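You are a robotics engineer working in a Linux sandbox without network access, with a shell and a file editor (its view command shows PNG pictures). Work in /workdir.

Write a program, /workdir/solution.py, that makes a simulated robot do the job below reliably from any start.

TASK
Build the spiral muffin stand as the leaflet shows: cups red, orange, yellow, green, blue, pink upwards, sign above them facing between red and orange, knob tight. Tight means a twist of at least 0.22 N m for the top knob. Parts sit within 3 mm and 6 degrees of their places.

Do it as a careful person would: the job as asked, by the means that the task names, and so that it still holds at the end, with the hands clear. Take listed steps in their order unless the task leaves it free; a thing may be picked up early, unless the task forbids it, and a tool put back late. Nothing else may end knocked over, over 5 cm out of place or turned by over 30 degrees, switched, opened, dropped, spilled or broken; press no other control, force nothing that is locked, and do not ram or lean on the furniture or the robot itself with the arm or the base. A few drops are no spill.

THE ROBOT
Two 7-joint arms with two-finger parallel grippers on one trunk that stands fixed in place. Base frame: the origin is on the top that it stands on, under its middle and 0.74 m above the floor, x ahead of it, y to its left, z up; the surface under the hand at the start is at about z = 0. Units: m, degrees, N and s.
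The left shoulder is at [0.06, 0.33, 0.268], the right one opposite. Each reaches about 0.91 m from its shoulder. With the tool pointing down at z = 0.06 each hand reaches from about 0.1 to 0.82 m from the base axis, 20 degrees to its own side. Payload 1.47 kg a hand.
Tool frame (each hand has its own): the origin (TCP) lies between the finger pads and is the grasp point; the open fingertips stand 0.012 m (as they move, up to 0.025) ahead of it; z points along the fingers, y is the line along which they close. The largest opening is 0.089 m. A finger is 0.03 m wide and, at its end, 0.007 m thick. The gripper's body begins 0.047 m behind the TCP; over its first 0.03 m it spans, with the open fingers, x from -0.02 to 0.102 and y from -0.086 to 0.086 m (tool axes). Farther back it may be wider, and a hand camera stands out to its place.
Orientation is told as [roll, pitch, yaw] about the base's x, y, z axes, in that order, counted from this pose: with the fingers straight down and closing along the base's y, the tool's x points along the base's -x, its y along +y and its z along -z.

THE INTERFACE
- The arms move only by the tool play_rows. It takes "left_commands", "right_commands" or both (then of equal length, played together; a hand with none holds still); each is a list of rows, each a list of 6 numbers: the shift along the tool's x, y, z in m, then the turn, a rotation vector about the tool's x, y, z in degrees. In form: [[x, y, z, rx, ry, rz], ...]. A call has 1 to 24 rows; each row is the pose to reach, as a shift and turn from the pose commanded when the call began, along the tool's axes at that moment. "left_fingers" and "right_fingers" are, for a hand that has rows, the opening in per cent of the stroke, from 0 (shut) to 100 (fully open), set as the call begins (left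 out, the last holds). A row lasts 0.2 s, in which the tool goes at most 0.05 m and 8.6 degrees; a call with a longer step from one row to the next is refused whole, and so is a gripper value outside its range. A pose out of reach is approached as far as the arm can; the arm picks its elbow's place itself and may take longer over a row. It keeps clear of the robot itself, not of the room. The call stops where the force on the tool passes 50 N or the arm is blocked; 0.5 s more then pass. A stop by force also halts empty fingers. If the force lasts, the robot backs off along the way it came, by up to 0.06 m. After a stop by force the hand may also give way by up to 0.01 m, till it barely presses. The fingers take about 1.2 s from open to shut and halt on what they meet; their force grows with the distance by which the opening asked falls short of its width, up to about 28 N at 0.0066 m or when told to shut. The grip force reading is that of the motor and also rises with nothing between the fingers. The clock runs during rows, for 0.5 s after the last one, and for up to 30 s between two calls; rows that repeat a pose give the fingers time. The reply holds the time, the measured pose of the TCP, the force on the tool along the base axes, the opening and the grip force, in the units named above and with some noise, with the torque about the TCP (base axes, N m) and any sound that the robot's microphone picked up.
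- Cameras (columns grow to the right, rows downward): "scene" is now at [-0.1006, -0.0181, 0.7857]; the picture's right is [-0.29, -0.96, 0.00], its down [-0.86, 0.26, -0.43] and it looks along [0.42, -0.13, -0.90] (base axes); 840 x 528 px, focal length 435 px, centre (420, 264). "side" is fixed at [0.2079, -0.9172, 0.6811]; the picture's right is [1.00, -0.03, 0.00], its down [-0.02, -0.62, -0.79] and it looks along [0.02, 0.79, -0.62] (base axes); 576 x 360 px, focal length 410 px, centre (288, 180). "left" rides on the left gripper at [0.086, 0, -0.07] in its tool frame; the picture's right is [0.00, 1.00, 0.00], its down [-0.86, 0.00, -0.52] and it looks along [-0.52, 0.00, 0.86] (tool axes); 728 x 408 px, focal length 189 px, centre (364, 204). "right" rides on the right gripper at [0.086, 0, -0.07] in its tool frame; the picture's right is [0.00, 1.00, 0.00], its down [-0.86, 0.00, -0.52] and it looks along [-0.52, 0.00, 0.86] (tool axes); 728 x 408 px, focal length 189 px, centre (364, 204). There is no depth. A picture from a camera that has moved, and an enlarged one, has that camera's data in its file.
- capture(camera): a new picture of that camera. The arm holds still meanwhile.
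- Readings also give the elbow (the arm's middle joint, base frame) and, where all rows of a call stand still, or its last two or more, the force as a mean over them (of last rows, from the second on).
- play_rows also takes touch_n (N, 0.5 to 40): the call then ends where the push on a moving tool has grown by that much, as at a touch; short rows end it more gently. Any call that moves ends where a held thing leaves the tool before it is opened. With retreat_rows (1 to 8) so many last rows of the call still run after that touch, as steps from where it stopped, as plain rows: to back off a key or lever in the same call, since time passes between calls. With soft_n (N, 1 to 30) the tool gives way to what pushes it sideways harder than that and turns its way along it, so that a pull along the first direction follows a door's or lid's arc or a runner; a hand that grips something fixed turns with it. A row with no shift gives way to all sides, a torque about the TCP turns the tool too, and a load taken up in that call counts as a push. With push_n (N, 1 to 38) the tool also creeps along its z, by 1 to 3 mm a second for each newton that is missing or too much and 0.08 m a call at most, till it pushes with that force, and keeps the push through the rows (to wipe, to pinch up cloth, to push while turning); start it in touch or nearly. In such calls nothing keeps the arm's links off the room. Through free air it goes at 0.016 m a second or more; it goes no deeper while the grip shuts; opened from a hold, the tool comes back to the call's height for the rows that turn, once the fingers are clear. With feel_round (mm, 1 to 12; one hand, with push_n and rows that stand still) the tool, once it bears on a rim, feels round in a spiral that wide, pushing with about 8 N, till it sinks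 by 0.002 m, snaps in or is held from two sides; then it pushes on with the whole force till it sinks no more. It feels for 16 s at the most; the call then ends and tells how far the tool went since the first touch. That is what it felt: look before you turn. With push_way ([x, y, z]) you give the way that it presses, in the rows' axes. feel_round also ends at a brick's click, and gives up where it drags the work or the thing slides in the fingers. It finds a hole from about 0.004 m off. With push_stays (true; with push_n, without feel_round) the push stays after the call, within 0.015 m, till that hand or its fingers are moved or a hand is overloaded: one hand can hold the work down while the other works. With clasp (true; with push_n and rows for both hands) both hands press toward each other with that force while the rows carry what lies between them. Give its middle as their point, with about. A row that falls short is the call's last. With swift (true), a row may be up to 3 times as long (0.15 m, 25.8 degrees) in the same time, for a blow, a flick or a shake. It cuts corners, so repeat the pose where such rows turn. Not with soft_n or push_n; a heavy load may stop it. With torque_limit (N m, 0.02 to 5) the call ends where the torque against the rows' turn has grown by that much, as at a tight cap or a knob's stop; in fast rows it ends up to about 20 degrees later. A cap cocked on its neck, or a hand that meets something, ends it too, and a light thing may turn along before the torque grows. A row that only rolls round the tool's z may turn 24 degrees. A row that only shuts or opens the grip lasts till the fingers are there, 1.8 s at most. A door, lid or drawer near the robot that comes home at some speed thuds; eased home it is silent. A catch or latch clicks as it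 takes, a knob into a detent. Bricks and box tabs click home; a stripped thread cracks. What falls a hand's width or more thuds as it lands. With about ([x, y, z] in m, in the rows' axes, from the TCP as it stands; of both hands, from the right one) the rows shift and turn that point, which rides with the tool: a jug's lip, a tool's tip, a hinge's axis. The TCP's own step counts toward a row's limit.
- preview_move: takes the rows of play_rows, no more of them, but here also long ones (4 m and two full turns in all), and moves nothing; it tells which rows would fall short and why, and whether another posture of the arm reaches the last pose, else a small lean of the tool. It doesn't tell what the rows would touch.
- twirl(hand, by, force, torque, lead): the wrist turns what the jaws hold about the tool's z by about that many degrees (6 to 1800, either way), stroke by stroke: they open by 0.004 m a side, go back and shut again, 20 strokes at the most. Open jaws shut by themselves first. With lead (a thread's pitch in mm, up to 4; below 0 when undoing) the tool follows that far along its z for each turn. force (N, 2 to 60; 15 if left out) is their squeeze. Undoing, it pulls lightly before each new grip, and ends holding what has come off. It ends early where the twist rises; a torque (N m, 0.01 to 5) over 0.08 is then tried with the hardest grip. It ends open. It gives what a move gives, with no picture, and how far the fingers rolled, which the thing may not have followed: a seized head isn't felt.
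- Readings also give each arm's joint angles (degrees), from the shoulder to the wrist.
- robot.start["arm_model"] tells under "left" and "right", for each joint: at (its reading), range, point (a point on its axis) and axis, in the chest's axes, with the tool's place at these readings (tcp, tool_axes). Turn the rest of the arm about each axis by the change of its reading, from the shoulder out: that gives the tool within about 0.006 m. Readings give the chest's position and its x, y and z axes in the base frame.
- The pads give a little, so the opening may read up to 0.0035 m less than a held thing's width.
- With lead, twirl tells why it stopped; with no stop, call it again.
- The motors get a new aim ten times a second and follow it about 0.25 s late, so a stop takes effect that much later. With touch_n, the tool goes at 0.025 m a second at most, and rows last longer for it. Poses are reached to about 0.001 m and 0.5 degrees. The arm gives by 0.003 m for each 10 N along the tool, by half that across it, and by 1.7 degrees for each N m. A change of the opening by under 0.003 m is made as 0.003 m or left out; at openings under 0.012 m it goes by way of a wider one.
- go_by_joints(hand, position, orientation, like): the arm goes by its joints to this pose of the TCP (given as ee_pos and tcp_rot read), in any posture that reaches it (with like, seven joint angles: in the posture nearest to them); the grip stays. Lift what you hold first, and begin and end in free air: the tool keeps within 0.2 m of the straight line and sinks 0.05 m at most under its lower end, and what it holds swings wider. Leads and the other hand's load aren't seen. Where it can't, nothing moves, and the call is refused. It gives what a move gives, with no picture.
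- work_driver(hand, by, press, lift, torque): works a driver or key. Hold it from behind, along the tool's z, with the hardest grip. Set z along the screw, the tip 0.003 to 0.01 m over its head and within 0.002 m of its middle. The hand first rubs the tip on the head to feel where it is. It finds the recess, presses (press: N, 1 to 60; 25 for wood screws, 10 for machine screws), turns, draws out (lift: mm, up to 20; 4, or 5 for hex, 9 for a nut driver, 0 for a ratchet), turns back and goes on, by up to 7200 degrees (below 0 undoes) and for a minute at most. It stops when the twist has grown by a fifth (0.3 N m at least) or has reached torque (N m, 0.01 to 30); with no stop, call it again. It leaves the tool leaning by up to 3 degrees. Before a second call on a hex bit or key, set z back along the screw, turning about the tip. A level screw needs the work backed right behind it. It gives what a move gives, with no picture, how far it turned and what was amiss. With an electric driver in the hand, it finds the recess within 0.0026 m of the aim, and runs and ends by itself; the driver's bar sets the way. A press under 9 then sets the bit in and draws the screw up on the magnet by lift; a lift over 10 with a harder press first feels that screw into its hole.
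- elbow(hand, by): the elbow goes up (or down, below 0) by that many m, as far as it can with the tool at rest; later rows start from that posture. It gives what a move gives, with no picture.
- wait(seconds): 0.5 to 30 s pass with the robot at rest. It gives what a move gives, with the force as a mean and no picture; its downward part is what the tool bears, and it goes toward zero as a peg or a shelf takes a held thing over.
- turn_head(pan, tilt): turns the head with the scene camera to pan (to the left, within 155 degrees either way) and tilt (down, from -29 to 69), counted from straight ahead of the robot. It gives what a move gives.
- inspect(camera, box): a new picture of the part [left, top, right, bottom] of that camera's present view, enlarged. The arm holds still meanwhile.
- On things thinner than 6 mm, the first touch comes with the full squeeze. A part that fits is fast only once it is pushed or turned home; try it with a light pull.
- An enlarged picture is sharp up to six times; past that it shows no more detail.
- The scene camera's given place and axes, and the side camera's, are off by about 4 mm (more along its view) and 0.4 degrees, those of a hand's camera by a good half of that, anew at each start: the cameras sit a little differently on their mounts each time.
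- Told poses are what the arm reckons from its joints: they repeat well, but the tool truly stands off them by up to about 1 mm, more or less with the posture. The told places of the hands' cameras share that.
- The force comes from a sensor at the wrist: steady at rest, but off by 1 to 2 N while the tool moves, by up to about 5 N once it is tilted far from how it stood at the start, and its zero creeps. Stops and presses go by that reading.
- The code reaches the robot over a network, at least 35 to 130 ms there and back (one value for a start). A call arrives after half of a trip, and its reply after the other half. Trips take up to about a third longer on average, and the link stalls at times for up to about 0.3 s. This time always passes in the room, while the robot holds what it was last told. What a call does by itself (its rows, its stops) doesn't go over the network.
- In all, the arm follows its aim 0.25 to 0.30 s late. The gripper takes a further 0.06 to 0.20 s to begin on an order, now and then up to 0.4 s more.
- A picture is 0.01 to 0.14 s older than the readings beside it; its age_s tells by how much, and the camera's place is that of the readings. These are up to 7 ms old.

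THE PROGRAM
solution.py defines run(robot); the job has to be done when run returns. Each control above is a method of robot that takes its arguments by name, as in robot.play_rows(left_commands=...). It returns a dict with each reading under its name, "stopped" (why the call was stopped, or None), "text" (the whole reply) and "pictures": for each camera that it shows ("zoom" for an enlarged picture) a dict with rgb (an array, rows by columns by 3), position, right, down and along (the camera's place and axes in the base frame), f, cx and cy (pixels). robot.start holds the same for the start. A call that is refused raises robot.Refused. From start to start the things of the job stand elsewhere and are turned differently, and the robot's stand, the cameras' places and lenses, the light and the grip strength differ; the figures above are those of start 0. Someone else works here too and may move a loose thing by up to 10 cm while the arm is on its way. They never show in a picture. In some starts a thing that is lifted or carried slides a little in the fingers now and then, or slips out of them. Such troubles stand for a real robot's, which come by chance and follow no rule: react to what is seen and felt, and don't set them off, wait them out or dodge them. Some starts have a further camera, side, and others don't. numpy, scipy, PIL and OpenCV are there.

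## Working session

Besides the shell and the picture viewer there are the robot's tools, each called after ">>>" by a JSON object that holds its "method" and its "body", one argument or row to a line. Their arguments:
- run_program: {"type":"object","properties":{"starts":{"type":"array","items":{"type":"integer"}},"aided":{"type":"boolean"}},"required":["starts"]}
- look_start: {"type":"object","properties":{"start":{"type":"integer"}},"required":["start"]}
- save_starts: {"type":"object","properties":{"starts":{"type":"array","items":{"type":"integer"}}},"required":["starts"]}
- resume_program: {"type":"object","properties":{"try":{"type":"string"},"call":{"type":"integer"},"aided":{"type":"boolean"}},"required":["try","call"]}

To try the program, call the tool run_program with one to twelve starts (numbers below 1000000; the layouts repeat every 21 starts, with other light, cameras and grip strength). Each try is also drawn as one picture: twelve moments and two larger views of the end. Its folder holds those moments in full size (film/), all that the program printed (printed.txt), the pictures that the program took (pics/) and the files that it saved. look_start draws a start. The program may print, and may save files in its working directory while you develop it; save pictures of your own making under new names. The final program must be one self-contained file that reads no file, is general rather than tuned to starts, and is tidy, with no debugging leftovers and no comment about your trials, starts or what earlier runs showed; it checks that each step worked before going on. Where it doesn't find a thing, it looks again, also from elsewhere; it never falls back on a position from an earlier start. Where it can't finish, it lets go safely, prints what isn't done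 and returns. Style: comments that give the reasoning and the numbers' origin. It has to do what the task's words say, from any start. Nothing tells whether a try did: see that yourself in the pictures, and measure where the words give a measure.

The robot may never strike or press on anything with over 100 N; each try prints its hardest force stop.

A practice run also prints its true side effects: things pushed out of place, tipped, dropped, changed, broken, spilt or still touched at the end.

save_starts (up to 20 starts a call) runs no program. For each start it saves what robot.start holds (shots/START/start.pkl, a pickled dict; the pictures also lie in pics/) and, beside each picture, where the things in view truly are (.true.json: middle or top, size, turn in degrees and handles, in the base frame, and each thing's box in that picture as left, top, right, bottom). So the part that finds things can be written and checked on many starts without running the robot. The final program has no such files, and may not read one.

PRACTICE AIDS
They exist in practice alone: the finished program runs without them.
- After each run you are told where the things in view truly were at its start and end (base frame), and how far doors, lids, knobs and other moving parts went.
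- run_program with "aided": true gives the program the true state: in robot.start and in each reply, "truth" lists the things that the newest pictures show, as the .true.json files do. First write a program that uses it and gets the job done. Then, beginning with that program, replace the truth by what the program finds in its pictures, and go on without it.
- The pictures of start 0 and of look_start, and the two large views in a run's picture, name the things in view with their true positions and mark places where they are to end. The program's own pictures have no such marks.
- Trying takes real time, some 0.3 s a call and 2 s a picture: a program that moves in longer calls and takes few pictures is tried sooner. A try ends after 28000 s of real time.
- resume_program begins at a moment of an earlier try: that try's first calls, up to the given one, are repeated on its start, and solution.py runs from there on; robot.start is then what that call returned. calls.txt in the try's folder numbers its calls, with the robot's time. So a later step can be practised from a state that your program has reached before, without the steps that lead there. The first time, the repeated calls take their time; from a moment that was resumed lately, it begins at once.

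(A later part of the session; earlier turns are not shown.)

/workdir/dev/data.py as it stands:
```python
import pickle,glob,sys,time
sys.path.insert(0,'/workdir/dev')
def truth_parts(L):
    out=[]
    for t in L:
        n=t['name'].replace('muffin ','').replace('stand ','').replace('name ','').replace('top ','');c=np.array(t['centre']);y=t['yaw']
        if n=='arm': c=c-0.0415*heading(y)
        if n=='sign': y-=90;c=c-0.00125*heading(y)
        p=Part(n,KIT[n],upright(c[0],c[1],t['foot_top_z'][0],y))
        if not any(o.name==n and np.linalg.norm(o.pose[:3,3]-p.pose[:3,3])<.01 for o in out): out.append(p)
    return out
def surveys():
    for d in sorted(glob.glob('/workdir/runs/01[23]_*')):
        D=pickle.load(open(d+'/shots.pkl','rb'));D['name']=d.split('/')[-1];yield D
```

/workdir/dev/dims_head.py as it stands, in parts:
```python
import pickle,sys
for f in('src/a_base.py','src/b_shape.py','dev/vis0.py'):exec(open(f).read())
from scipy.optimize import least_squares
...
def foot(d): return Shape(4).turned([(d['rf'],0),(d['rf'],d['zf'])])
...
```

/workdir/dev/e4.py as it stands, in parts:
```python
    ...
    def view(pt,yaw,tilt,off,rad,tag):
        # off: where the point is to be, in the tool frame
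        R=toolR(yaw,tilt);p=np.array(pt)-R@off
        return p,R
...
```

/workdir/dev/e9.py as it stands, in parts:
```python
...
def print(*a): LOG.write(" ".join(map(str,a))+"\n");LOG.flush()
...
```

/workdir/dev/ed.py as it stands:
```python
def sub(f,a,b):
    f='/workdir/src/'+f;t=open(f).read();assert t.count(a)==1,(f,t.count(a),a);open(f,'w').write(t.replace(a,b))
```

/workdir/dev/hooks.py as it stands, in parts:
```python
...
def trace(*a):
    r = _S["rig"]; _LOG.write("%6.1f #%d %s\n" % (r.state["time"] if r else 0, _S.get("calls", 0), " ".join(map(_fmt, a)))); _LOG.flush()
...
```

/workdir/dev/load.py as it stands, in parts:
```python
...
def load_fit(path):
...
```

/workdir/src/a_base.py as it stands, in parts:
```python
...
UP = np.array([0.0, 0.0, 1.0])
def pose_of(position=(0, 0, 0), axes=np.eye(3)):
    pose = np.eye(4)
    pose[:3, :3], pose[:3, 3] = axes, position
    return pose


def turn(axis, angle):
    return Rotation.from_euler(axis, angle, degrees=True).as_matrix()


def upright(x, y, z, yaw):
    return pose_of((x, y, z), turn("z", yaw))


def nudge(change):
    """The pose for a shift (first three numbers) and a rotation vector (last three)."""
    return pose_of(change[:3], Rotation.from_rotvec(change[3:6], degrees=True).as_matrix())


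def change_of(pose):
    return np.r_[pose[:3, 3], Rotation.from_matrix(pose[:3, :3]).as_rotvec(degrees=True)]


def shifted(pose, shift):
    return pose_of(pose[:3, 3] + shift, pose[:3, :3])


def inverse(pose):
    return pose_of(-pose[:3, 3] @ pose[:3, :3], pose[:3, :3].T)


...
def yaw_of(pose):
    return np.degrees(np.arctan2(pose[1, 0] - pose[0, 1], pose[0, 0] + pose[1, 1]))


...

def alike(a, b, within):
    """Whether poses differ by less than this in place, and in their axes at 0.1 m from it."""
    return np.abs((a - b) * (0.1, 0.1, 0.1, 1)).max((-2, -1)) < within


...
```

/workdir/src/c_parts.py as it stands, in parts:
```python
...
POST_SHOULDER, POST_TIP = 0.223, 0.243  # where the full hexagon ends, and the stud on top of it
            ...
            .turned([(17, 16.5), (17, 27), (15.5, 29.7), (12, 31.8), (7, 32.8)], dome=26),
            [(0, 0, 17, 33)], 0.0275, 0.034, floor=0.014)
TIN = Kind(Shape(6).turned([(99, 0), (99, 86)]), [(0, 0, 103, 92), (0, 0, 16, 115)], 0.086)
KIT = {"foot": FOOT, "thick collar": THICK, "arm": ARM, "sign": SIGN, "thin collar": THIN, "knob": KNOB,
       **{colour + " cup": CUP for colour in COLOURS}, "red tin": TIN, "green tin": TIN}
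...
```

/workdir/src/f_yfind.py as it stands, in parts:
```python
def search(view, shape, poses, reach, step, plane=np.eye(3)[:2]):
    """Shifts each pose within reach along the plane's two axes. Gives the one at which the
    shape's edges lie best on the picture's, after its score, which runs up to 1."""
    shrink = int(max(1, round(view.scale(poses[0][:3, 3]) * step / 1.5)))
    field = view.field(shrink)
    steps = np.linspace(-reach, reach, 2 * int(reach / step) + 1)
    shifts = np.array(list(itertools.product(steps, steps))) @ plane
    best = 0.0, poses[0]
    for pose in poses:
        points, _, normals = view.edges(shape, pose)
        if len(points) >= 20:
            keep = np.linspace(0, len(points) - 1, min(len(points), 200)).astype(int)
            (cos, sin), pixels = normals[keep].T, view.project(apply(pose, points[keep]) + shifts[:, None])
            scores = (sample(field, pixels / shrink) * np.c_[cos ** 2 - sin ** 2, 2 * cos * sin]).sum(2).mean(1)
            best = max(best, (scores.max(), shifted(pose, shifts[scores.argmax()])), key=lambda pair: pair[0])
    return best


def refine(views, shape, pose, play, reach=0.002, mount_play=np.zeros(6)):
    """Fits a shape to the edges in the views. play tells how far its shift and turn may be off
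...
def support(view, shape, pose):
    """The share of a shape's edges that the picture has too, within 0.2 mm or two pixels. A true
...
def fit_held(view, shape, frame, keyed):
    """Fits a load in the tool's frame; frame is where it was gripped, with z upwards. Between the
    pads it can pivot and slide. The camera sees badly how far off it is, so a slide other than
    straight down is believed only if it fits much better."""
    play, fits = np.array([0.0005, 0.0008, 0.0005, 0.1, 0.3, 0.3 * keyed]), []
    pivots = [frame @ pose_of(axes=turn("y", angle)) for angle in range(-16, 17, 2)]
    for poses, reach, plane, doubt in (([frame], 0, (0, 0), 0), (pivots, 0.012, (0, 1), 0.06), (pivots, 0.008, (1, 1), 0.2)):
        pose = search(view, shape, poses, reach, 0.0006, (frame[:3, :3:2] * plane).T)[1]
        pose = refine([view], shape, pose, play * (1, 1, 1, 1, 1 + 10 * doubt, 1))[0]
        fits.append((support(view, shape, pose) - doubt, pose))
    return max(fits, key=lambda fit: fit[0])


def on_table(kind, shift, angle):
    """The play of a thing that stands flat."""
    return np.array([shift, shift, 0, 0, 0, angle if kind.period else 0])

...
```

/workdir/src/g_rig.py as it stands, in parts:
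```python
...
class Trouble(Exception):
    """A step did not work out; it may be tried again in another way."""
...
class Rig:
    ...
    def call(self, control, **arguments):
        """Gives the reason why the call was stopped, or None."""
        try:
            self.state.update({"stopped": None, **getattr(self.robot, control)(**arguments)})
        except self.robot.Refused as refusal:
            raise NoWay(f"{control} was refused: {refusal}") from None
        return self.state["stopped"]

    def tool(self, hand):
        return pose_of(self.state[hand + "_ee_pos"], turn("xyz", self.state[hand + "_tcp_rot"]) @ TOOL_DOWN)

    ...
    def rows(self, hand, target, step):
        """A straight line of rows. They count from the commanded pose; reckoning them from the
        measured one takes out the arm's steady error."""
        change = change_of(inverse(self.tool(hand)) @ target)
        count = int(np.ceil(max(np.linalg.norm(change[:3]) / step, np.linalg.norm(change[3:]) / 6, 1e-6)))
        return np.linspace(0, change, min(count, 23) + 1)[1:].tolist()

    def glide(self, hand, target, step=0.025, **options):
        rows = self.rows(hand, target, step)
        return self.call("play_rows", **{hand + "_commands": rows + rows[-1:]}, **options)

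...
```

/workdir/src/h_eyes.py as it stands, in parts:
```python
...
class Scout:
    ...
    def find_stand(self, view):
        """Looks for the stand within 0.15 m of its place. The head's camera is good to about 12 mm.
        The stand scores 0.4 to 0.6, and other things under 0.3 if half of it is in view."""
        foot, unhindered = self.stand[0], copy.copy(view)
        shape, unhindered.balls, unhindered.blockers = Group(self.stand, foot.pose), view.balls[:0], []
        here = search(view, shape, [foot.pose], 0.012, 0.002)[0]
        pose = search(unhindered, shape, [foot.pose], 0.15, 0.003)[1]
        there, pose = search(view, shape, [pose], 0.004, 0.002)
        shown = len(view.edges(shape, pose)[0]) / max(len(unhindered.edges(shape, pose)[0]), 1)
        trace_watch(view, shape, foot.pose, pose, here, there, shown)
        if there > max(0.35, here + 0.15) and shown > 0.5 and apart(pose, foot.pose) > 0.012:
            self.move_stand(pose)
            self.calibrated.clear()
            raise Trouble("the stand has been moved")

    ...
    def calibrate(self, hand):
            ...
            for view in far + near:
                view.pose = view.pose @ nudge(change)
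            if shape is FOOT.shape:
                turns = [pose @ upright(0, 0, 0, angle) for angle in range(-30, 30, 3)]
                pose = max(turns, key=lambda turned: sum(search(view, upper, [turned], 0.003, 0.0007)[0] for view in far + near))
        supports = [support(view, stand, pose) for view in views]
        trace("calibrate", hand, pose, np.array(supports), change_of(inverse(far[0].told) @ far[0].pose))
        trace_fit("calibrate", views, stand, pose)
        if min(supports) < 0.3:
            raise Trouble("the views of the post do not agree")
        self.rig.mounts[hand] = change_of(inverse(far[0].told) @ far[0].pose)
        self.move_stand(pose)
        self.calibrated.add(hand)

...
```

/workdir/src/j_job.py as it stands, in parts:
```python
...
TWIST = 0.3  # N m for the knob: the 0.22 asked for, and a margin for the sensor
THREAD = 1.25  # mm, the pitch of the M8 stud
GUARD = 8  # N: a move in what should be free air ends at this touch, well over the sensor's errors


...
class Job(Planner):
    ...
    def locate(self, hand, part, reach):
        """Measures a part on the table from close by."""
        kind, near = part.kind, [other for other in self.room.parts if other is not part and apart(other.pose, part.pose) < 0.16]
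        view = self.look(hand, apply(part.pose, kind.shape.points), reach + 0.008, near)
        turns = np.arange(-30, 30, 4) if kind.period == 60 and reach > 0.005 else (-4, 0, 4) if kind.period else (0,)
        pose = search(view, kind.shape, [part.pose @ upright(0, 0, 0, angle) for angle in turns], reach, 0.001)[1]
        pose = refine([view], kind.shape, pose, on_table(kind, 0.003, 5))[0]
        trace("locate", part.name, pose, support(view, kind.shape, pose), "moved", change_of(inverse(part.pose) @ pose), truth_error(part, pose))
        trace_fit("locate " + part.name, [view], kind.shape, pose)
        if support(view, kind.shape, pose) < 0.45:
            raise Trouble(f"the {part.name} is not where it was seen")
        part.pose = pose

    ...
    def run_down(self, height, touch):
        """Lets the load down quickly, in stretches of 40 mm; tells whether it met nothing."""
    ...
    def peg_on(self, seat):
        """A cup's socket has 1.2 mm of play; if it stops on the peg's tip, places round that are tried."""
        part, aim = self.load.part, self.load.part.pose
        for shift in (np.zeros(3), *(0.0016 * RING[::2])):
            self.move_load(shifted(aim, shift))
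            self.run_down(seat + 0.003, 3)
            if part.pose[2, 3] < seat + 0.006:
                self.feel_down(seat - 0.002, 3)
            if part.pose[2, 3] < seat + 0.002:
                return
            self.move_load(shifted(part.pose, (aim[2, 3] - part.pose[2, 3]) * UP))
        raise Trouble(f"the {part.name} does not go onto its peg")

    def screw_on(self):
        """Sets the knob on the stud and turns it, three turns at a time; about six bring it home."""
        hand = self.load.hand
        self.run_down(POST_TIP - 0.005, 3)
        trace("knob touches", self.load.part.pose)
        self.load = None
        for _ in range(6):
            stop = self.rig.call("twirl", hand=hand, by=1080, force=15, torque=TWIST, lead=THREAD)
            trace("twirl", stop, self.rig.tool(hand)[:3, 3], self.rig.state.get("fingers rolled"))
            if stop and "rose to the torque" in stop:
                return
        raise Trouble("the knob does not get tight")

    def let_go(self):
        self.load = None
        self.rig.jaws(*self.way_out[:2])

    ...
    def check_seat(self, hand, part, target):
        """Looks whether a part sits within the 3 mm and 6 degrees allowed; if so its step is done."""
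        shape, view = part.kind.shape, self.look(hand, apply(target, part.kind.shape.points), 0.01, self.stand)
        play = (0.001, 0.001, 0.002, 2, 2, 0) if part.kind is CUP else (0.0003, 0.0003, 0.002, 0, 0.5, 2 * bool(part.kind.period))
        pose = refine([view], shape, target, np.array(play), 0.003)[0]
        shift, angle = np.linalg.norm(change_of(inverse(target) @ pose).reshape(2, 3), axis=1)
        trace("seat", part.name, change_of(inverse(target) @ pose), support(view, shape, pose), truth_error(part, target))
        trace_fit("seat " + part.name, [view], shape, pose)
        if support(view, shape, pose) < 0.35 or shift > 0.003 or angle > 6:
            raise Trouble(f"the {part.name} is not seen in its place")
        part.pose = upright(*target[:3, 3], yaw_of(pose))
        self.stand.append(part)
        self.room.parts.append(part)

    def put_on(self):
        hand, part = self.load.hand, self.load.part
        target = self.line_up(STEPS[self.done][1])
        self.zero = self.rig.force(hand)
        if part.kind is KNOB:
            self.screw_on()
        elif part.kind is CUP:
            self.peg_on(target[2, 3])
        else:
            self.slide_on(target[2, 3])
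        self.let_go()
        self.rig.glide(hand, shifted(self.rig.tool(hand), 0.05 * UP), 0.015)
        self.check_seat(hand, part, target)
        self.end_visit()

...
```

```bash
cd /workdir; cat dev/load.py dev/fits.py dev/h1.py dev/p1.py; ls runs/027_start10 | head -20; ls runs/027_start10/*.pkl | grep state | tail -30
```

```text
import glob as _g
for _f in sorted(_g.glob('/workdir/src/*.py')): exec(compile(open(_f).read(),_f,'exec'))
exec(open('/workdir/dev/data.py').read())
def draw(view,shape,pose,im=None,col=(0,255,0),k=1):
    im=cv2.resize(view.rgb[...,::-1],None,fx=k,fy=k,interpolation=cv2.INTER_CUBIC) if im is None else im
    for u in (view.edges(shape,pose)[1]+.5)*k-.5: cv2.circle(im,(int(round(u[0]*4)),int(round(u[1]*4))),3,col,-1,cv2.LINE_AA,2)
    return im
def tile(ims,c,w=None,out='/tmp/a.png'):
    w=w or ims[0].shape[1];h=int(w*ims[0].shape[0]/ims[0].shape[1]);ims=[cv2.resize(i,(w,h),interpolation=cv2.INTER_AREA) for i in ims]
    while len(ims)%c: ims.append(ims[0]*0)
    cv2.imwrite(out,np.vstack([np.hstack(ims[i:i+c]) for i in range(0,len(ims),c)]))
class FakeRobot:
    def __init__(s,start): s.start=start
def replay(D):
    """views of a recorded survey, with the robot as blocker"""
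    rig=Rig(FakeRobot(D['start']));room=Room(rig);V=[]
    for s in D['shots']:
        rig.state.update(s['state']);v=View(s['pic'],s['cam'],wood=rig.lenses[s['cam']].wood);v.tag=s['tag']
        v.balls=np.concatenate([room.trunk]+[b for h in HANDS for b in room.body(h,rig.joints(h))[:1 if h==s['cam'] else 2]])
        v.balls=v.balls[np.linalg.norm(v.balls[:,:3]-v.pose[:3,3],axis=1)>v.balls[:,5]+0.03]
        if s['cam'] in HANDS: v.blockers=[(hand_shape(rig.opening(s['cam'])),rig.tool(s['cam']))]
        V.append(v)
    return rig,room,V
def load_fit(path):
    D=pickle.load(open(path,'rb'));V=[];K={**KIT,'post':POST}
    sh=lambda n:K[n].shape if isinstance(n,str) else hand_shape(float(n[1][0]))
    for d in D['views']:
        t=d['told'];v=View(dict(rgb=cv2.imdecode(d['rgb'],1),f=d['f'],cx=d['centre'][0]+.5,cy=d['centre'][1]+.5,position=t[:3,3],right=t[:3,0],down=t[:3,1],along=t[:3,2]),d['camera'],wood=d['wood'])
        v.pose=d['pose'];v.balls=d['balls'];v.blockers=[(sh(n),p) for n,p in d['blockers']];V.append(v)
    G=Group([],np.eye(4));G.members=[(sh(n),p) for n,p in D['members']]
    D.update(views=V,shape=G);return D
import sys,glob,cv2,numpy as np
d=sys.argv[1];d=d if '/' in d else sorted(glob.glob(f'/workdir/runs/{d}*'))[-1]
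F=sorted(glob.glob(d+'/fit*.jpg'))
if len(sys.argv)>2: F=[f for f in F if int(f[-7:-4]) in eval(sys.argv[2])]
c=2 if len(F)<=4 else 3 if len(F)<=12 else 4 if len(F)<=24 else 6
w=min(728,1820//c);h=w*408//728
ims=[cv2.resize(cv2.imread(f),(w,h),interpolation=cv2.INTER_AREA) for f in F]
while len(ims)%c: ims.append(ims[0]*0)
cv2.imwrite('/tmp/a.png',np.vstack([np.hstack(ims[i:i+c]) for i in range(0,len(ims),c)]))
exec(open('/workdir/dev/load.py').read())
R=np.random.default_rng(1);rows=[]
for f in sorted(_g.glob('/workdir/runs/0[12][0-9]_*/fit*.pkl'))[int(sys.argv[1])::2]:
    if not pickle.load(open(f,'rb'))['tag'].startswith('held'): continue
    D=load_fit(f);k=KIT[D['tag'][5:]];out=f[14:].replace('.pkl','')+' %-12s'%D['tag'][5:];r=[]
    for d in (np.zeros(6),np.r_[0,0,R.uniform(0,.008),0,R.uniform(-10,10),0],np.r_[R.uniform(-.006,.006),0,R.uniform(-.006,.006),0,R.uniform(-10,10),0]):
        t0=time.time();s,p=fit_held(D['views'],D['shape'],D['pose']@nudge(d),bool(k.period))
        e=change_of(inverse(D['pose'])@p)
        out+=' | d %4.1f %4.1f %5.1f'%(d[0]*1e3,d[2]*1e3,d[4])+' s%.2f e%4.1f %5.1f'%(s,np.linalg.norm(e[:3])*1e3,e[4])
        r+=[s,np.linalg.norm(e[:3])*1e3,abs(e[4])]
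    rows.append(r)
    if r[1]>1.5 or r[2]>1 or r[4]>2.5 or r[5]>2.5 or r[7]>3.5 or r[8]>3: print(out,'%.1fs'%(time.time()-t0))
print(np.percentile(rows,[0,50,90,100],axis=0).round(2))
# offline planning through all steps from the true layouts (s>=100: layout s%20 with its parts shuffled)
exec(open('/workdir/dev/load.py').read())
import lay
def trace(*a): pass
V=len(sys.argv)>2
def setup(s):
    D=pickle.load(open(f'/workdir/shots/{s%20}/start.pkl','rb'));J=Planner(FakeRobot(D))
    T=truth_parts(lay.layout(s%20));foot=[p for p in T if p.kind is FOOT][0]
    views=[View(D['pictures'][c],c) for c in ('scene','left','right')]
    for v in views:
        v.balls=np.concatenate([J.room.trunk]+[b for h in HANDS for b in J.room.body(h,J.rig.joints(h))[:1 if h==v.camera else 2]]);v.balls=v.balls[gap_to(v.pose[:3,3],v.balls)>.02]
        if v.camera in HANDS: v.blockers=[(hand_shape(.089),J.rig.tool(v.camera))]
    T+=take_stock(views,['red tin','green tin']+['knob']*(not any(p.kind is KNOB for p in T)))
    J.stand=[foot,Part('post',POST,foot.pose)];J.room.parts=T+J.stand[1:];J.room.set_clutter(map_clutter(views,T))
    if s>=100:
        R=np.random.default_rng(s);L=J.loose;C=[apply(p.pose,(0.0415*(p.kind is ARM),0,0)) for p in L];J.room.parts=[p for p in J.room.parts if p not in L]
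        for p in sorted(L,key=lambda p:p.kind not in(ARM,SIGN)):
            for k in range(5000):
                c=C[R.integers(len(C))]+R.normal(0,.01+k*2e-5,3)*(1,1,0);y=R.uniform(0,360);p.pose=upright(*(c-0.0415*(p.kind is ARM)*heading(y)),y);S=p.solids()
                col=[(.06,.33,0,.07,1,0),(.06,-.33,0,.07,1,0),(0,0,0,.045,1,0)]
                if c[0]>.04 and (gap_to(S[:,None,:3]*(1,1,0),np.r_[J.room.solids()+(0,0,0,.012,.1,0),col])-S[:,3:4]).min()>.014 and J.room.clutter_gap(S[:,:3],S[:,3])>.03: break
            J.room.parts.append(p)
    J.choose_rests();J.choose_spiral()
    for h in HANDS: J.rig.state[h+'_joint angles']=J.room.rests[h];J.rig.state[h+'_width']=.046
    return J
def fly(J,plan):
    p=plan.part;h=plan.hand;ok=True;J.rig.state[h+'_width']=opening_for(plan.kind);J.room.rests=plan.rests
    for q,load in((plan.fetch_joints,None),(plan.place_joints,apply(inverse(plan.grasp),p.kind.shape.points[::8])),(J.room.rests[h],None)):
        if load is not None: J.room.parts.remove(p)
        r=J.room.route(h,J.rig.joints(h),q,opening_for(plan.kind),load);ok&=r is not None
        if r is None and V: print('route',h,J.rig.joints(h).round(),q.round(),load is not None);pickle.dump((h,J.rig.joints(h),q,load,J.rig.state[h+'_width'],J.room.rests,[(o.name,o.pose) for o in J.room.parts]),open(f'/tmp/route{s}.pkl','wb'))
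        J.rig.state[h+'_joint angles']=q
        if load is not None: p.pose=plan.target;J.room.parts.append(p)
    return ok
if __name__=='__main__':
  for s in eval(sys.argv[1]):
    t0=time.time();J=setup(s);out=[]
    try:
        while J.done<16:
            name=STEPS[J.done][0]
            if name=='knob' and not J.loose: out.append('(no knob)');break
            plan=J.next_move();p=plan.part;tag=p.name.split()[0][:3]+'b'*(plan.kind is ARM_END)+plan.hand[0].upper()+'%.0f'%plan.cost
            if not fly(J,plan): tag+='?ROUTE'
            if not stands_on_table(plan.target): J.stand.append(p);out.append(tag)
            else: out.append('['+tag+']')
            if len(out)>30: raise Trouble('loop')
    except Trouble as e: out.append('!! '+str(e)+str([(p.pose[:2,3].round(3),round(yaw_of(p.pose)),bool(J.access(p.kind,p.pose,[p],True))) for p in J.loose if p.name==name])+' place %s'%bool(J.access(KIT[name],J.stand[0].pose@STEPS[J.done][1])))
    print(s,' '.join(out),'%.0fs'%(time.time()-t0),flush=True)
calls.txt
film
film.png
fit001.jpg
fit001.pkl
fit002.jpg
fit003.jpg
fit004.jpg
fit005.jpg
fit006.jpg
fit007.jpg
fit007.pkl
fit008.jpg
fit008.pkl
fit009.jpg
fit010.jpg
fit011.jpg
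fit012.jpg
fit013.jpg
fit014.jpg
runs/027_start10/state090.pkl
runs/027_start10/state1021.pkl
runs/027_start10/state1070.pkl
runs/027_start10/state141.pkl
runs/027_start10/state186.pkl
runs/027_start10/state239.pkl
runs/027_start10/state303.pkl
runs/027_start10/state345.pkl
runs/027_start10/state390.pkl
runs/027_start10/state412.pkl
runs/027_start10/state455.pkl
runs/027_start10/state495.pkl
runs/027_start10/state535.pkl
runs/027_start10/state573.pkl
runs/027_start10/state611.pkl
runs/027_start10/state647.pkl
runs/027_start10/state685.pkl
runs/027_start10/state726.pkl
runs/027_start10/state750.pkl
runs/027_start10/state784.pkl
runs/027_start10/state874.pkl
runs/027_start10/state923.pkl
runs/027_start10/state972.pkl
```

```bash
cd /workdir; grep -h " calibrate " runs/02[0-7]_*/log.txt | sed 's/.*> \(\[[^]]*\]\).*/\1/' | awk '{gsub(/[][]/,""); s=""; for(i=1;i<=NF;i++) s=s sprintf("%.2f ",$i); print s}' | sort | head -14; echo; grep -h "in hand" runs/027_*/log.txt | awk '{gsub(/[][]/,""); n=NF; for(i=1;i<=NF;i++) if($i=="mm") k=i; d=sqrt($(k-3)^2+$(k-1)^2); a=$(k+2); if(a<0)a=-a; if(d>1.8||a>1) print}' | cut -c1-120
```

```text
0.91 0.79 0.91 0.86 0.90 
0.91 0.98 0.87 0.84 0.94 
0.92 0.81 0.94 0.81 0.90 
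793.42 791.95 908.60 0.00 0.86 0.82 0.82 
861.74 912.40 938.09 0.00 0.92 0.90 0.95 
871.22 962.96 950.90 0.00 0.92 0.93 0.89 
872.65 857.53 909.95 0.00 0.86 0.90 0.85 
874.50 960.26 945.72 0.00 0.91 0.92 0.89 
877.01 781.79 965.63 0.00 0.91 0.89 0.82 
885.18 939.84 927.90 0.00 0.85 0.80 0.82 
889.78 859.06 912.52 0.00 0.88 0.94 0.89 
89.01 177.92 132.03 0.00 0.03 0.16 0.01 
891.13 892.76 955.52 0.00 0.90 0.90 0.89 
896.00 864.25 916.12 0.00 0.95 0.89 0.63 

 500.1 #369 in hand arm 0.22 -0.11 0.81 mm -0.01 1.90 0.02 0.5583 0.0293 
 707.7 #515 in hand arm 0.17 -0.16 -0.58 mm 0.05 -15.60 -0.36 0.6689 0.0293 
 386.1 #263 in hand arm 0.21 0.25 1.12 mm -0.00 2.18 0.06 0.4787 0.0293 
1170.7 #811 in hand knob 0.00 -0.10 0.28 mm 0.00 2.01 -0.00 0.6655 0.0333 
 954.3 #691 in hand sign 0.14 0.54 1.86 mm -0.00 1.77 0.17 0.6622 0.0328 
1134.8 #824 in hand thin collar 2.99 -0.24 -3.64 mm 0.00 -1.24 0.00 0.6539 0.0288 
1137.8 #826 in hand thin collar -0.35 0.19 0.30 mm 0.00 1.64 -0.00 0.7724 0.0288 
 594.1 #379 in hand arm 0.08 -1.01 -0.78 mm 0.02 1.70 -0.10 0.5311 0.0295 
 661.7 #429 in hand arm 0.03 -0.20 1.03 mm -0.01 2.15 -0.08 0.6015 0.0293 
1210.2 #844 in hand thin collar 0.32 -1.09 0.12 mm -0.00 2.24 0.00 0.69 0.03 
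 188.8 #135 in hand arm -0.03 0.31 1.58 mm 0.01 3.99 0.03 0.3303 0.0292 
 192.1 #137 in hand arm -0.16 -0.01 -3.14 mm -0.01 16.58 0.10 0.4547 0.0292 
 458.9 #335 in hand arm -0.08 -0.21 -0.72 mm 0.00 -1.46 0.11 0.7761 0.0301 
 963.5 #714 in hand thin collar 0.56 -0.22 -0.23 mm -0.00 2.21 0.00 0.7127 0.0288 
1017.4 #756 in hand knob 0.11 0.00 0.23 mm -0.00 1.93 0.00 0.8362 0.0337 
 400.8 #282 in hand arm -0.19 -0.39 0.16 mm -0.06 -2.16 0.35 0.6249 0.03 
 544.8 #384 in hand arm 0.25 -0.59 0.54 mm 0.03 2.30 0.05 0.6666 0.03 
```

```bash
cd /workdir; python dev/fits.py 027_start28 "[25,26,27,28,29,30]"; cp /tmp/a.png /tmp/b.png; python dev/fits.py 027_start23 "[131,132,133,134]"; grep -n "TROUBLE\|slipped" runs/027_*/log.txt | cut -c1-150 | awk -F: '{k=$1; c[k]++; if(c[k]<=3) print}'
```

```text
runs/027_start1/log.txt:17:  50.3 #50 TROUBLE the right camera can't get round the post
runs/027_start1/log.txt:223: 569.7 #420 TROUBLE something is in the way of the arm
runs/027_start1/log.txt:238: 637.1 #465 TROUBLE something is in the way of the arm
runs/027_start10/log.txt:449:1328.8 #820 TROUBLE the knob does not get tight
runs/027_start10/log.txt:468:1392.9 #874 TROUBLE the knob is not to be seen
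runs/027_start10/log.txt:485:1450.2 #923 TROUBLE the knob is not to be seen
runs/027_start12/log.txt:11:  32.7 #32 TROUBLE the stand has been moved
runs/027_start12/log.txt:15:  39.1 #39 TROUBLE the left camera can't get round the post
runs/027_start12/log.txt:18:  40.5 #42 TROUBLE the left camera can't get round the post
runs/027_start23/log.txt:373: 962.0 #696 TROUBLE the sign has missed the post
runs/027_start23/log.txt:416:1080.7 #784 TROUBLE the thin collar is not where it was seen
runs/027_start25/log.txt:22:  60.7 #66 TROUBLE the views of the post do not agree
runs/027_start25/log.txt:36:  98.2 #103 TROUBLE the views of the post do not agree
runs/027_start25/log.txt:49: 136.4 #140 TROUBLE the views of the post do not agree
runs/027_start27/log.txt:32: 123.0 #92 TROUBLE the left hand can't get down to its place
runs/027_start27/log.txt:46: 191.4 #125 TROUBLE the thick collar is not where it was seen
runs/027_start27/log.txt:116: 389.5 #243 TROUBLE the right arm was stopped on its way: stopped (right hand): the held thing left the tool; the command
runs/027_start28/log.txt:432:1158.4 #765 TROUBLE the knob does not get tight
runs/027_start28/log.txt:452:1223.0 #820 TROUBLE the knob is not to be seen
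runs/027_start28/log.txt:469:1278.6 #869 TROUBLE the knob is not to be seen
runs/027_start29/log.txt:399:1022.6 #723 TROUBLE the right arm was stopped on its way: stopped (right hand): the held thing left the tool; the command
runs/027_start29/log.txt:405:1042.8 #738 TROUBLE no hand can take the thin collar to its place
runs/027_start29/log.txt:411:1061.0 #750 TROUBLE no hand can take the thin collar to its place
```

View /tmp/b.png

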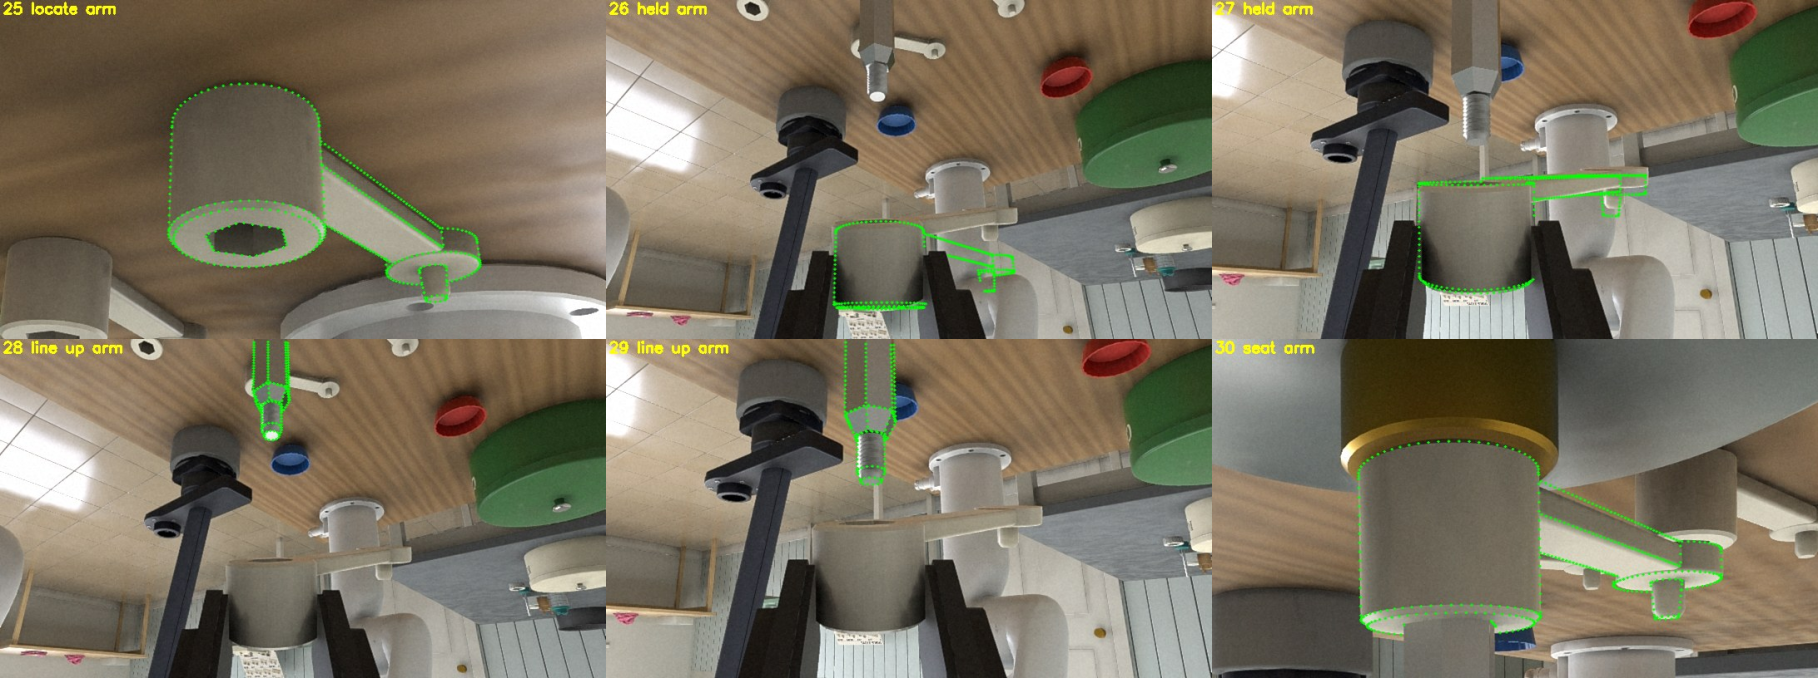

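View /tmp/a.png

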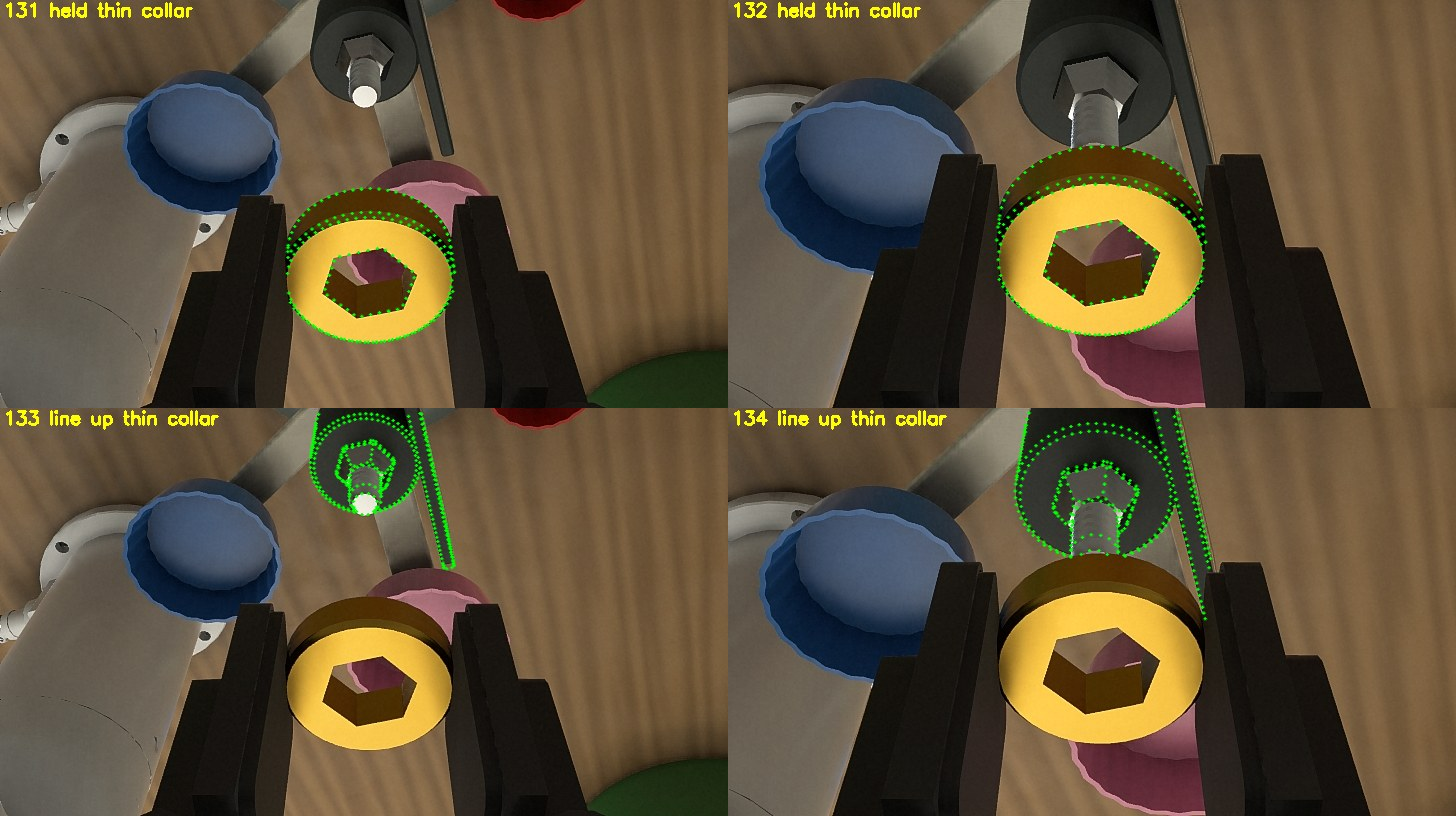

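```bash
cd /workdir; cat > /tmp/e.py <<'EOF'
exec(open('/workdir/dev/ed.py').read())
sub('f_yfind.py','''    """Fits a load in the tool's frame; frame is where it was gripped, with z upwards. Between the
    pads it can pivot and slide. The camera sees badly how far off it is, so a slide other than
    straight down is believed only if it fits much better."""
    play, fits = np.array([0.0005, 0.0008, 0.0005, 0.1, 0.3, 0.3 * keyed]), []
    pivots = [frame @ pose_of(axes=turn("y", angle)) for angle in range(-16, 17, 2)]
    for poses, reach, plane, doubt in (([frame], 0, (0, 0), 0), (pivots, 0.012, (0, 1), 0.06), (pivots, 0.008, (1, 1), 0.2)):
        pose = search(view, shape, poses, reach, 0.0006, (frame[:3, :3:2] * plane).T)[1]
        pose = refine([view], shape, pose, play * (1, 1, 1, 1, 1 + 10 * doubt, 1))[0]
        fits.append((support(view, shape, pose) - doubt, pose))
    return max(fits, key=lambda fit: fit[0])
''','''    """Fits a load in the tool's frame; frame is where it was gripped, with z upwards. Between the
    pads it can pivot and slide. One picture tells neither 3 degrees nor the distance well, so a
    slide is believed only if it is larger, and one that is not straight down if it fits much better."""
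    play = np.array([0.0005, 0.0008, 0.0005, 0.1, 0.3, 0.3 * keyed])
    pose = refine([view], shape, frame, play)[0]
    fits = [(support(view, shape, pose), pose)]
    pivots = [frame @ pose_of(axes=turn("y", angle)) for angle in range(-32, 33, 2)]
    for reach, plane, doubt in ((0.012, (0, 1), 0.06), (0.008, (1, 1), 0.2)):
        pose = search(view, shape, pivots, reach, 0.0006, (frame[:3, :3:2] * plane).T)[1]
        pose = refine([view], shape, pose, play * (1, 1, 1, 1, 1 + 10 * doubt, 1))[0]
        shift, angle = distance(frame, pose)
        if shift > 0.0025 or angle > 3.5:
            fits.append((support(view, shape, pose) - doubt, pose))
    return max(fits, key=lambda fit: fit[0])
''')
sub('a_base.py','''def alike(''','''def distance(a, b):
    """How far two poses are shifted and turned against each other."""
    return np.linalg.norm(change_of(inverse(a) @ b).reshape(2, 3), axis=1)


def alike(''')
sub('j_job.py','shift, angle = np.linalg.norm(change_of(inverse(target) @ pose).reshape(2, 3), axis=1)','shift, angle = distance(target, pose)')
sub('c_parts.py','0.0275, 0.034, floor=0.014)','0.0275, 0.034, floor=0.007)')
sub('j_job.py','''    def screw_on(self):
        """Sets the knob on the stud and turns it, three turns at a time; about six bring it home."""
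        hand = self.load.hand
        self.run_down(POST_TIP - 0.005, 3)
        trace("knob touches", self.load.part.pose)
        self.load = None
        for _ in range(6):
            stop = self.rig.call("twirl", hand=hand, by=1080, force=15, torque=TWIST, lead=THREAD)
            trace("twirl", stop, self.rig.tool(hand)[:3, 3], self.rig.state.get("fingers rolled"))
            if stop and "rose to the torque" in stop:
                return
        raise Trouble("the knob does not get tight")
''','''    def screw_on(self, seat):
        """Sets the knob on the stud and turns it, three turns at a time; about six bring it home.
        The hand drifts meanwhile, so it is set back to the knob's axis and height each time."""
        rig, hand = self.rig, self.load.hand
        self.peg_on(seat + THREAD_LENGTH)
        trace("knob touches", self.load.part.pose)
        home, self.load = shifted(rig.tool(hand), (seat - self.load.part.pose[2, 3]) * UP), None
        for height in (THREAD_LENGTH / 2, 0, 0, 0, 0, 0):
            stop = rig.call("twirl", hand=hand, by=1080, force=15, torque=TWIST, lead=THREAD)
            trace("twirl", stop, rig.tool(hand)[:3, 3], rig.state.get("fingers rolled"))
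            if stop and "rose to the torque" in stop:
                return
            self.let_go()
            rig.glide(hand, upright(*home[:3, 3] + height * UP, yaw_of(rig.tool(hand) @ inverse(home))) @ pose_of(axes=home[:3, :3]))
        raise Trouble("the knob does not get tight")
''')
sub('j_job.py','self.screw_on()','self.screw_on(target[2, 3])')
sub('j_job.py','''THREAD = 1.25  # mm, the pitch of the M8 stud
''','''THREAD = 1.25  # mm, the pitch of the M8 stud
THREAD_LENGTH = 0.008  # the knob's way from where the thread takes it to its seat
''')
sub('j_job.py','''"""A cup's socket has 1.2 mm of play; if it stops on the peg's tip, places round that are tried."""''','''"""A cup's socket and the knob's bore find their peg from about 1.2 mm off; if the part stops
        on the peg's tip, places round that are tried."""''')
sub('j_job.py','if support(view, kind.shape, pose) < 0.45:','if support(view, kind.shape, pose) < 0.4:')
sub('h_eyes.py','''        """Looks for the stand within 0.15 m of its place. The head's camera is good to about 12 mm.
        The stand scores 0.4 to 0.6, and other things under 0.3 if half of it is in view."""''','''        """Looks for the stand within 0.125 m of its place: it may be moved by 0.1 m, and the head's
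        camera is good to about 12 mm. No other large round thing can stand as near. The stand
        scores 0.4 to 0.6, and other things under 0.3 if half of it is in view."""''')
sub('h_eyes.py','search(unhindered, shape, [foot.pose], 0.15, 0.003)','search(unhindered, shape, [foot.pose], 0.125, 0.003)')
sub('f_yfind.py','''    shifts = np.array(list(itertools.product(steps, steps))) @ plane
''','''    shifts = np.array(list(itertools.product(steps, steps)))
    shifts = np.unique(shifts[np.hypot(*shifts.T) < reach + step] @ plane, axis=0)
''')
sub('f_yfind.py','''    steps = np.linspace(-reach, reach, 2 * int(reach / step) + 1)
''','''    steps = np.linspace(-reach, reach, 2 * int(reach / step) + 1)
''')
sub('h_eyes.py','if min(supports) < 0.3:','if np.median(supports) < 0.5:')
EOF
python /tmp/e.py; grep -h " calibrate " runs/027_*/log.txt | sed 's/.*> \(\[[^]]*\]\).*/\1/' | tr -d '[]' | python -c "
import sys,numpy as np
print(sorted(round(float(np.median([float(x) for x in l.split()])),2) for l in sys.stdin))"
cat > dev/h1.py <<'EOF'
exec(open('/workdir/dev/load.py').read())
R=np.random.default_rng(1);rows=[]
for f in sorted(_g.glob('/workdir/runs/027_*/fit*.pkl'))[int(sys.argv[1])::2]:
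    if not pickle.load(open(f,'rb'))['tag'].startswith('held'): continue
    D=load_fit(f);k=KIT[D['tag'][5:]];out=f[14:].replace('.pkl','')+' %-12s'%D['tag'][5:];r=[]
    for d in (np.zeros(6),np.r_[0,0,R.uniform(0,.008),0,R.uniform(-25,25),0],np.r_[R.uniform(-.005,.005),0,R.uniform(-.005,.005),0,R.uniform(-10,10),0]):
        t0=time.time();s,p=fit_held(D['views'][0],D['shape'],D['pose']@nudge(d),bool(k.period))
        e=change_of(inverse(D['pose'])@p)
        out+=' | d %4.1f %4.1f %5.1f'%(d[0]*1e3,d[2]*1e3,d[4])+' s%.2f e%4.1f %5.1f'%(s,np.linalg.norm(e[:3])*1e3,e[4])
        r+=[s,np.linalg.norm(e[:3])*1e3,abs(e[4])]
    rows.append(r)
    if r[1]>1.5 or r[2]>1 or r[4]>3.5 or r[5]>4: print(out,'%.1fs'%(time.time()-t0))
print(np.percentile(rows,[0,50,90,100],axis=0).round(2))
EOF
(python dev/h1.py 0 > /tmp/h0 & python dev/h1.py 1 > /tmp/h1; wait); cat /tmp/h0 /tmp/h1
```

```text
027_start23/fit033 arm          | d  0.0  0.0   0.0 s0.65 e 0.9   0.3 | d  0.0  2.5   3.8 s0.42 e 3.6   1.6 | d  4.7  2.7   5.8 s0.57 e 4.3   1.6 0.4s
027_start23/fit112 sign         | d  0.0  0.0   0.0 s0.72 e 0.1  -0.1 | d  0.0  2.4  25.0 s0.66 e 4.7  -1.8 | d -2.4  3.5   2.1 s0.68 e 4.3  -1.5 0.4s
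027_start28/fit127 knob         | d  0.0  0.0   0.0 s0.92 e 0.1  -0.0 | d  0.0  6.7 -22.4 s0.58 e 3.9   5.7 | d  3.3  3.1   8.5 s0.69 e 2.8   4.5 0.3s
[[0.53 0.   0.   0.39 0.02 0.   0.4  0.01 0.  ]
 [0.82 0.13 0.04 0.73 0.7  0.38 0.66 1.32 0.37]
 [0.9  0.46 0.11 0.83 2.12 1.63 0.81 3.52 1.81]
 [0.93 0.87 0.34 0.9  4.73 5.65 0.91 4.77 7.31]]
027_start1/fit054 arm          | d  0.0  0.0   0.0 s0.63 e 0.2   0.0 | d  0.0  5.8   2.1 s0.47 e 4.1  -1.9 | d -2.2 -3.4   9.4 s0.54 e 1.4  -0.5 0.4s
027_start23/fit113 sign         | d  0.0  0.0   0.0 s0.72 e 0.1  -0.1 | d  0.0  2.4  25.0 s0.67 e 4.5  -1.8 | d -2.4  3.5   2.1 s0.65 e 3.9  -1.9 0.4s
027_start28/fit026 arm          | d  0.0  0.0   0.0 s0.59 e 3.0  18.1 | d  0.0  1.3 -23.8 s0.34 e 0.5   0.2 | d -4.3  4.6   2.9 s0.53 e 4.8  19.3 0.4s
027_start28/fit126 knob         | d  0.0  0.0   0.0 s0.77 e 0.1   0.1 | d  0.0  6.7 -22.4 s0.70 e 3.6   7.6 | d  3.3  3.1   8.5 s0.66 e 0.5   2.1 0.3s
027_start29/fit019 thick collar | d  0.0  0.0   0.0 s0.95 e 0.1   0.0 | d  0.0  5.3 -17.0 s0.51 e 2.2   5.4 | d -0.6 -0.6   2.6 s0.68 e 0.8   2.5 0.3s
[[5.300e-01 1.000e-02 0.000e+00 3.000e-01 2.000e-02 0.000e+00 4.000e-01
  3.000e-02 0.000e+00]
 [8.200e-01 1.400e-01 4.000e-02 7.300e-01 8.300e-01 4.400e-01 6.700e-01
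  1.200e+00 5.700e-01]
 [9.300e-01 3.700e-01 1.400e-01 8.400e-01 1.960e+00 1.780e+00 8.100e-01
  3.840e+00 1.970e+00]
 [9.600e-01 3.030e+00 1.812e+01 9.500e-01 4.510e+00 7.620e+00 8.700e-01
  5.900e+00 1.926e+01]]Traceback (most recent call last):
  File "<string>", line 3, in <module>
    print(sorted(round(float(np.median([float(x) for x in l.split()])),2) for l in sys.stdin))
          ~~~~~~^^^^^^^^^^^^^^^^^^^^^^^^^^^^^^^^^^^^^^^^^^^^^^^^^^^^^^^^^^^^^^^^^^^^^^^^^^^^^
  File "<string>", line 3, in <genexpr>
    print(sorted(round(float(np.median([float(x) for x in l.split()])),2) for l in sys.stdin))
                                        ~~~~~^^^
ValueError: could not convert string to float: 'mm'
```

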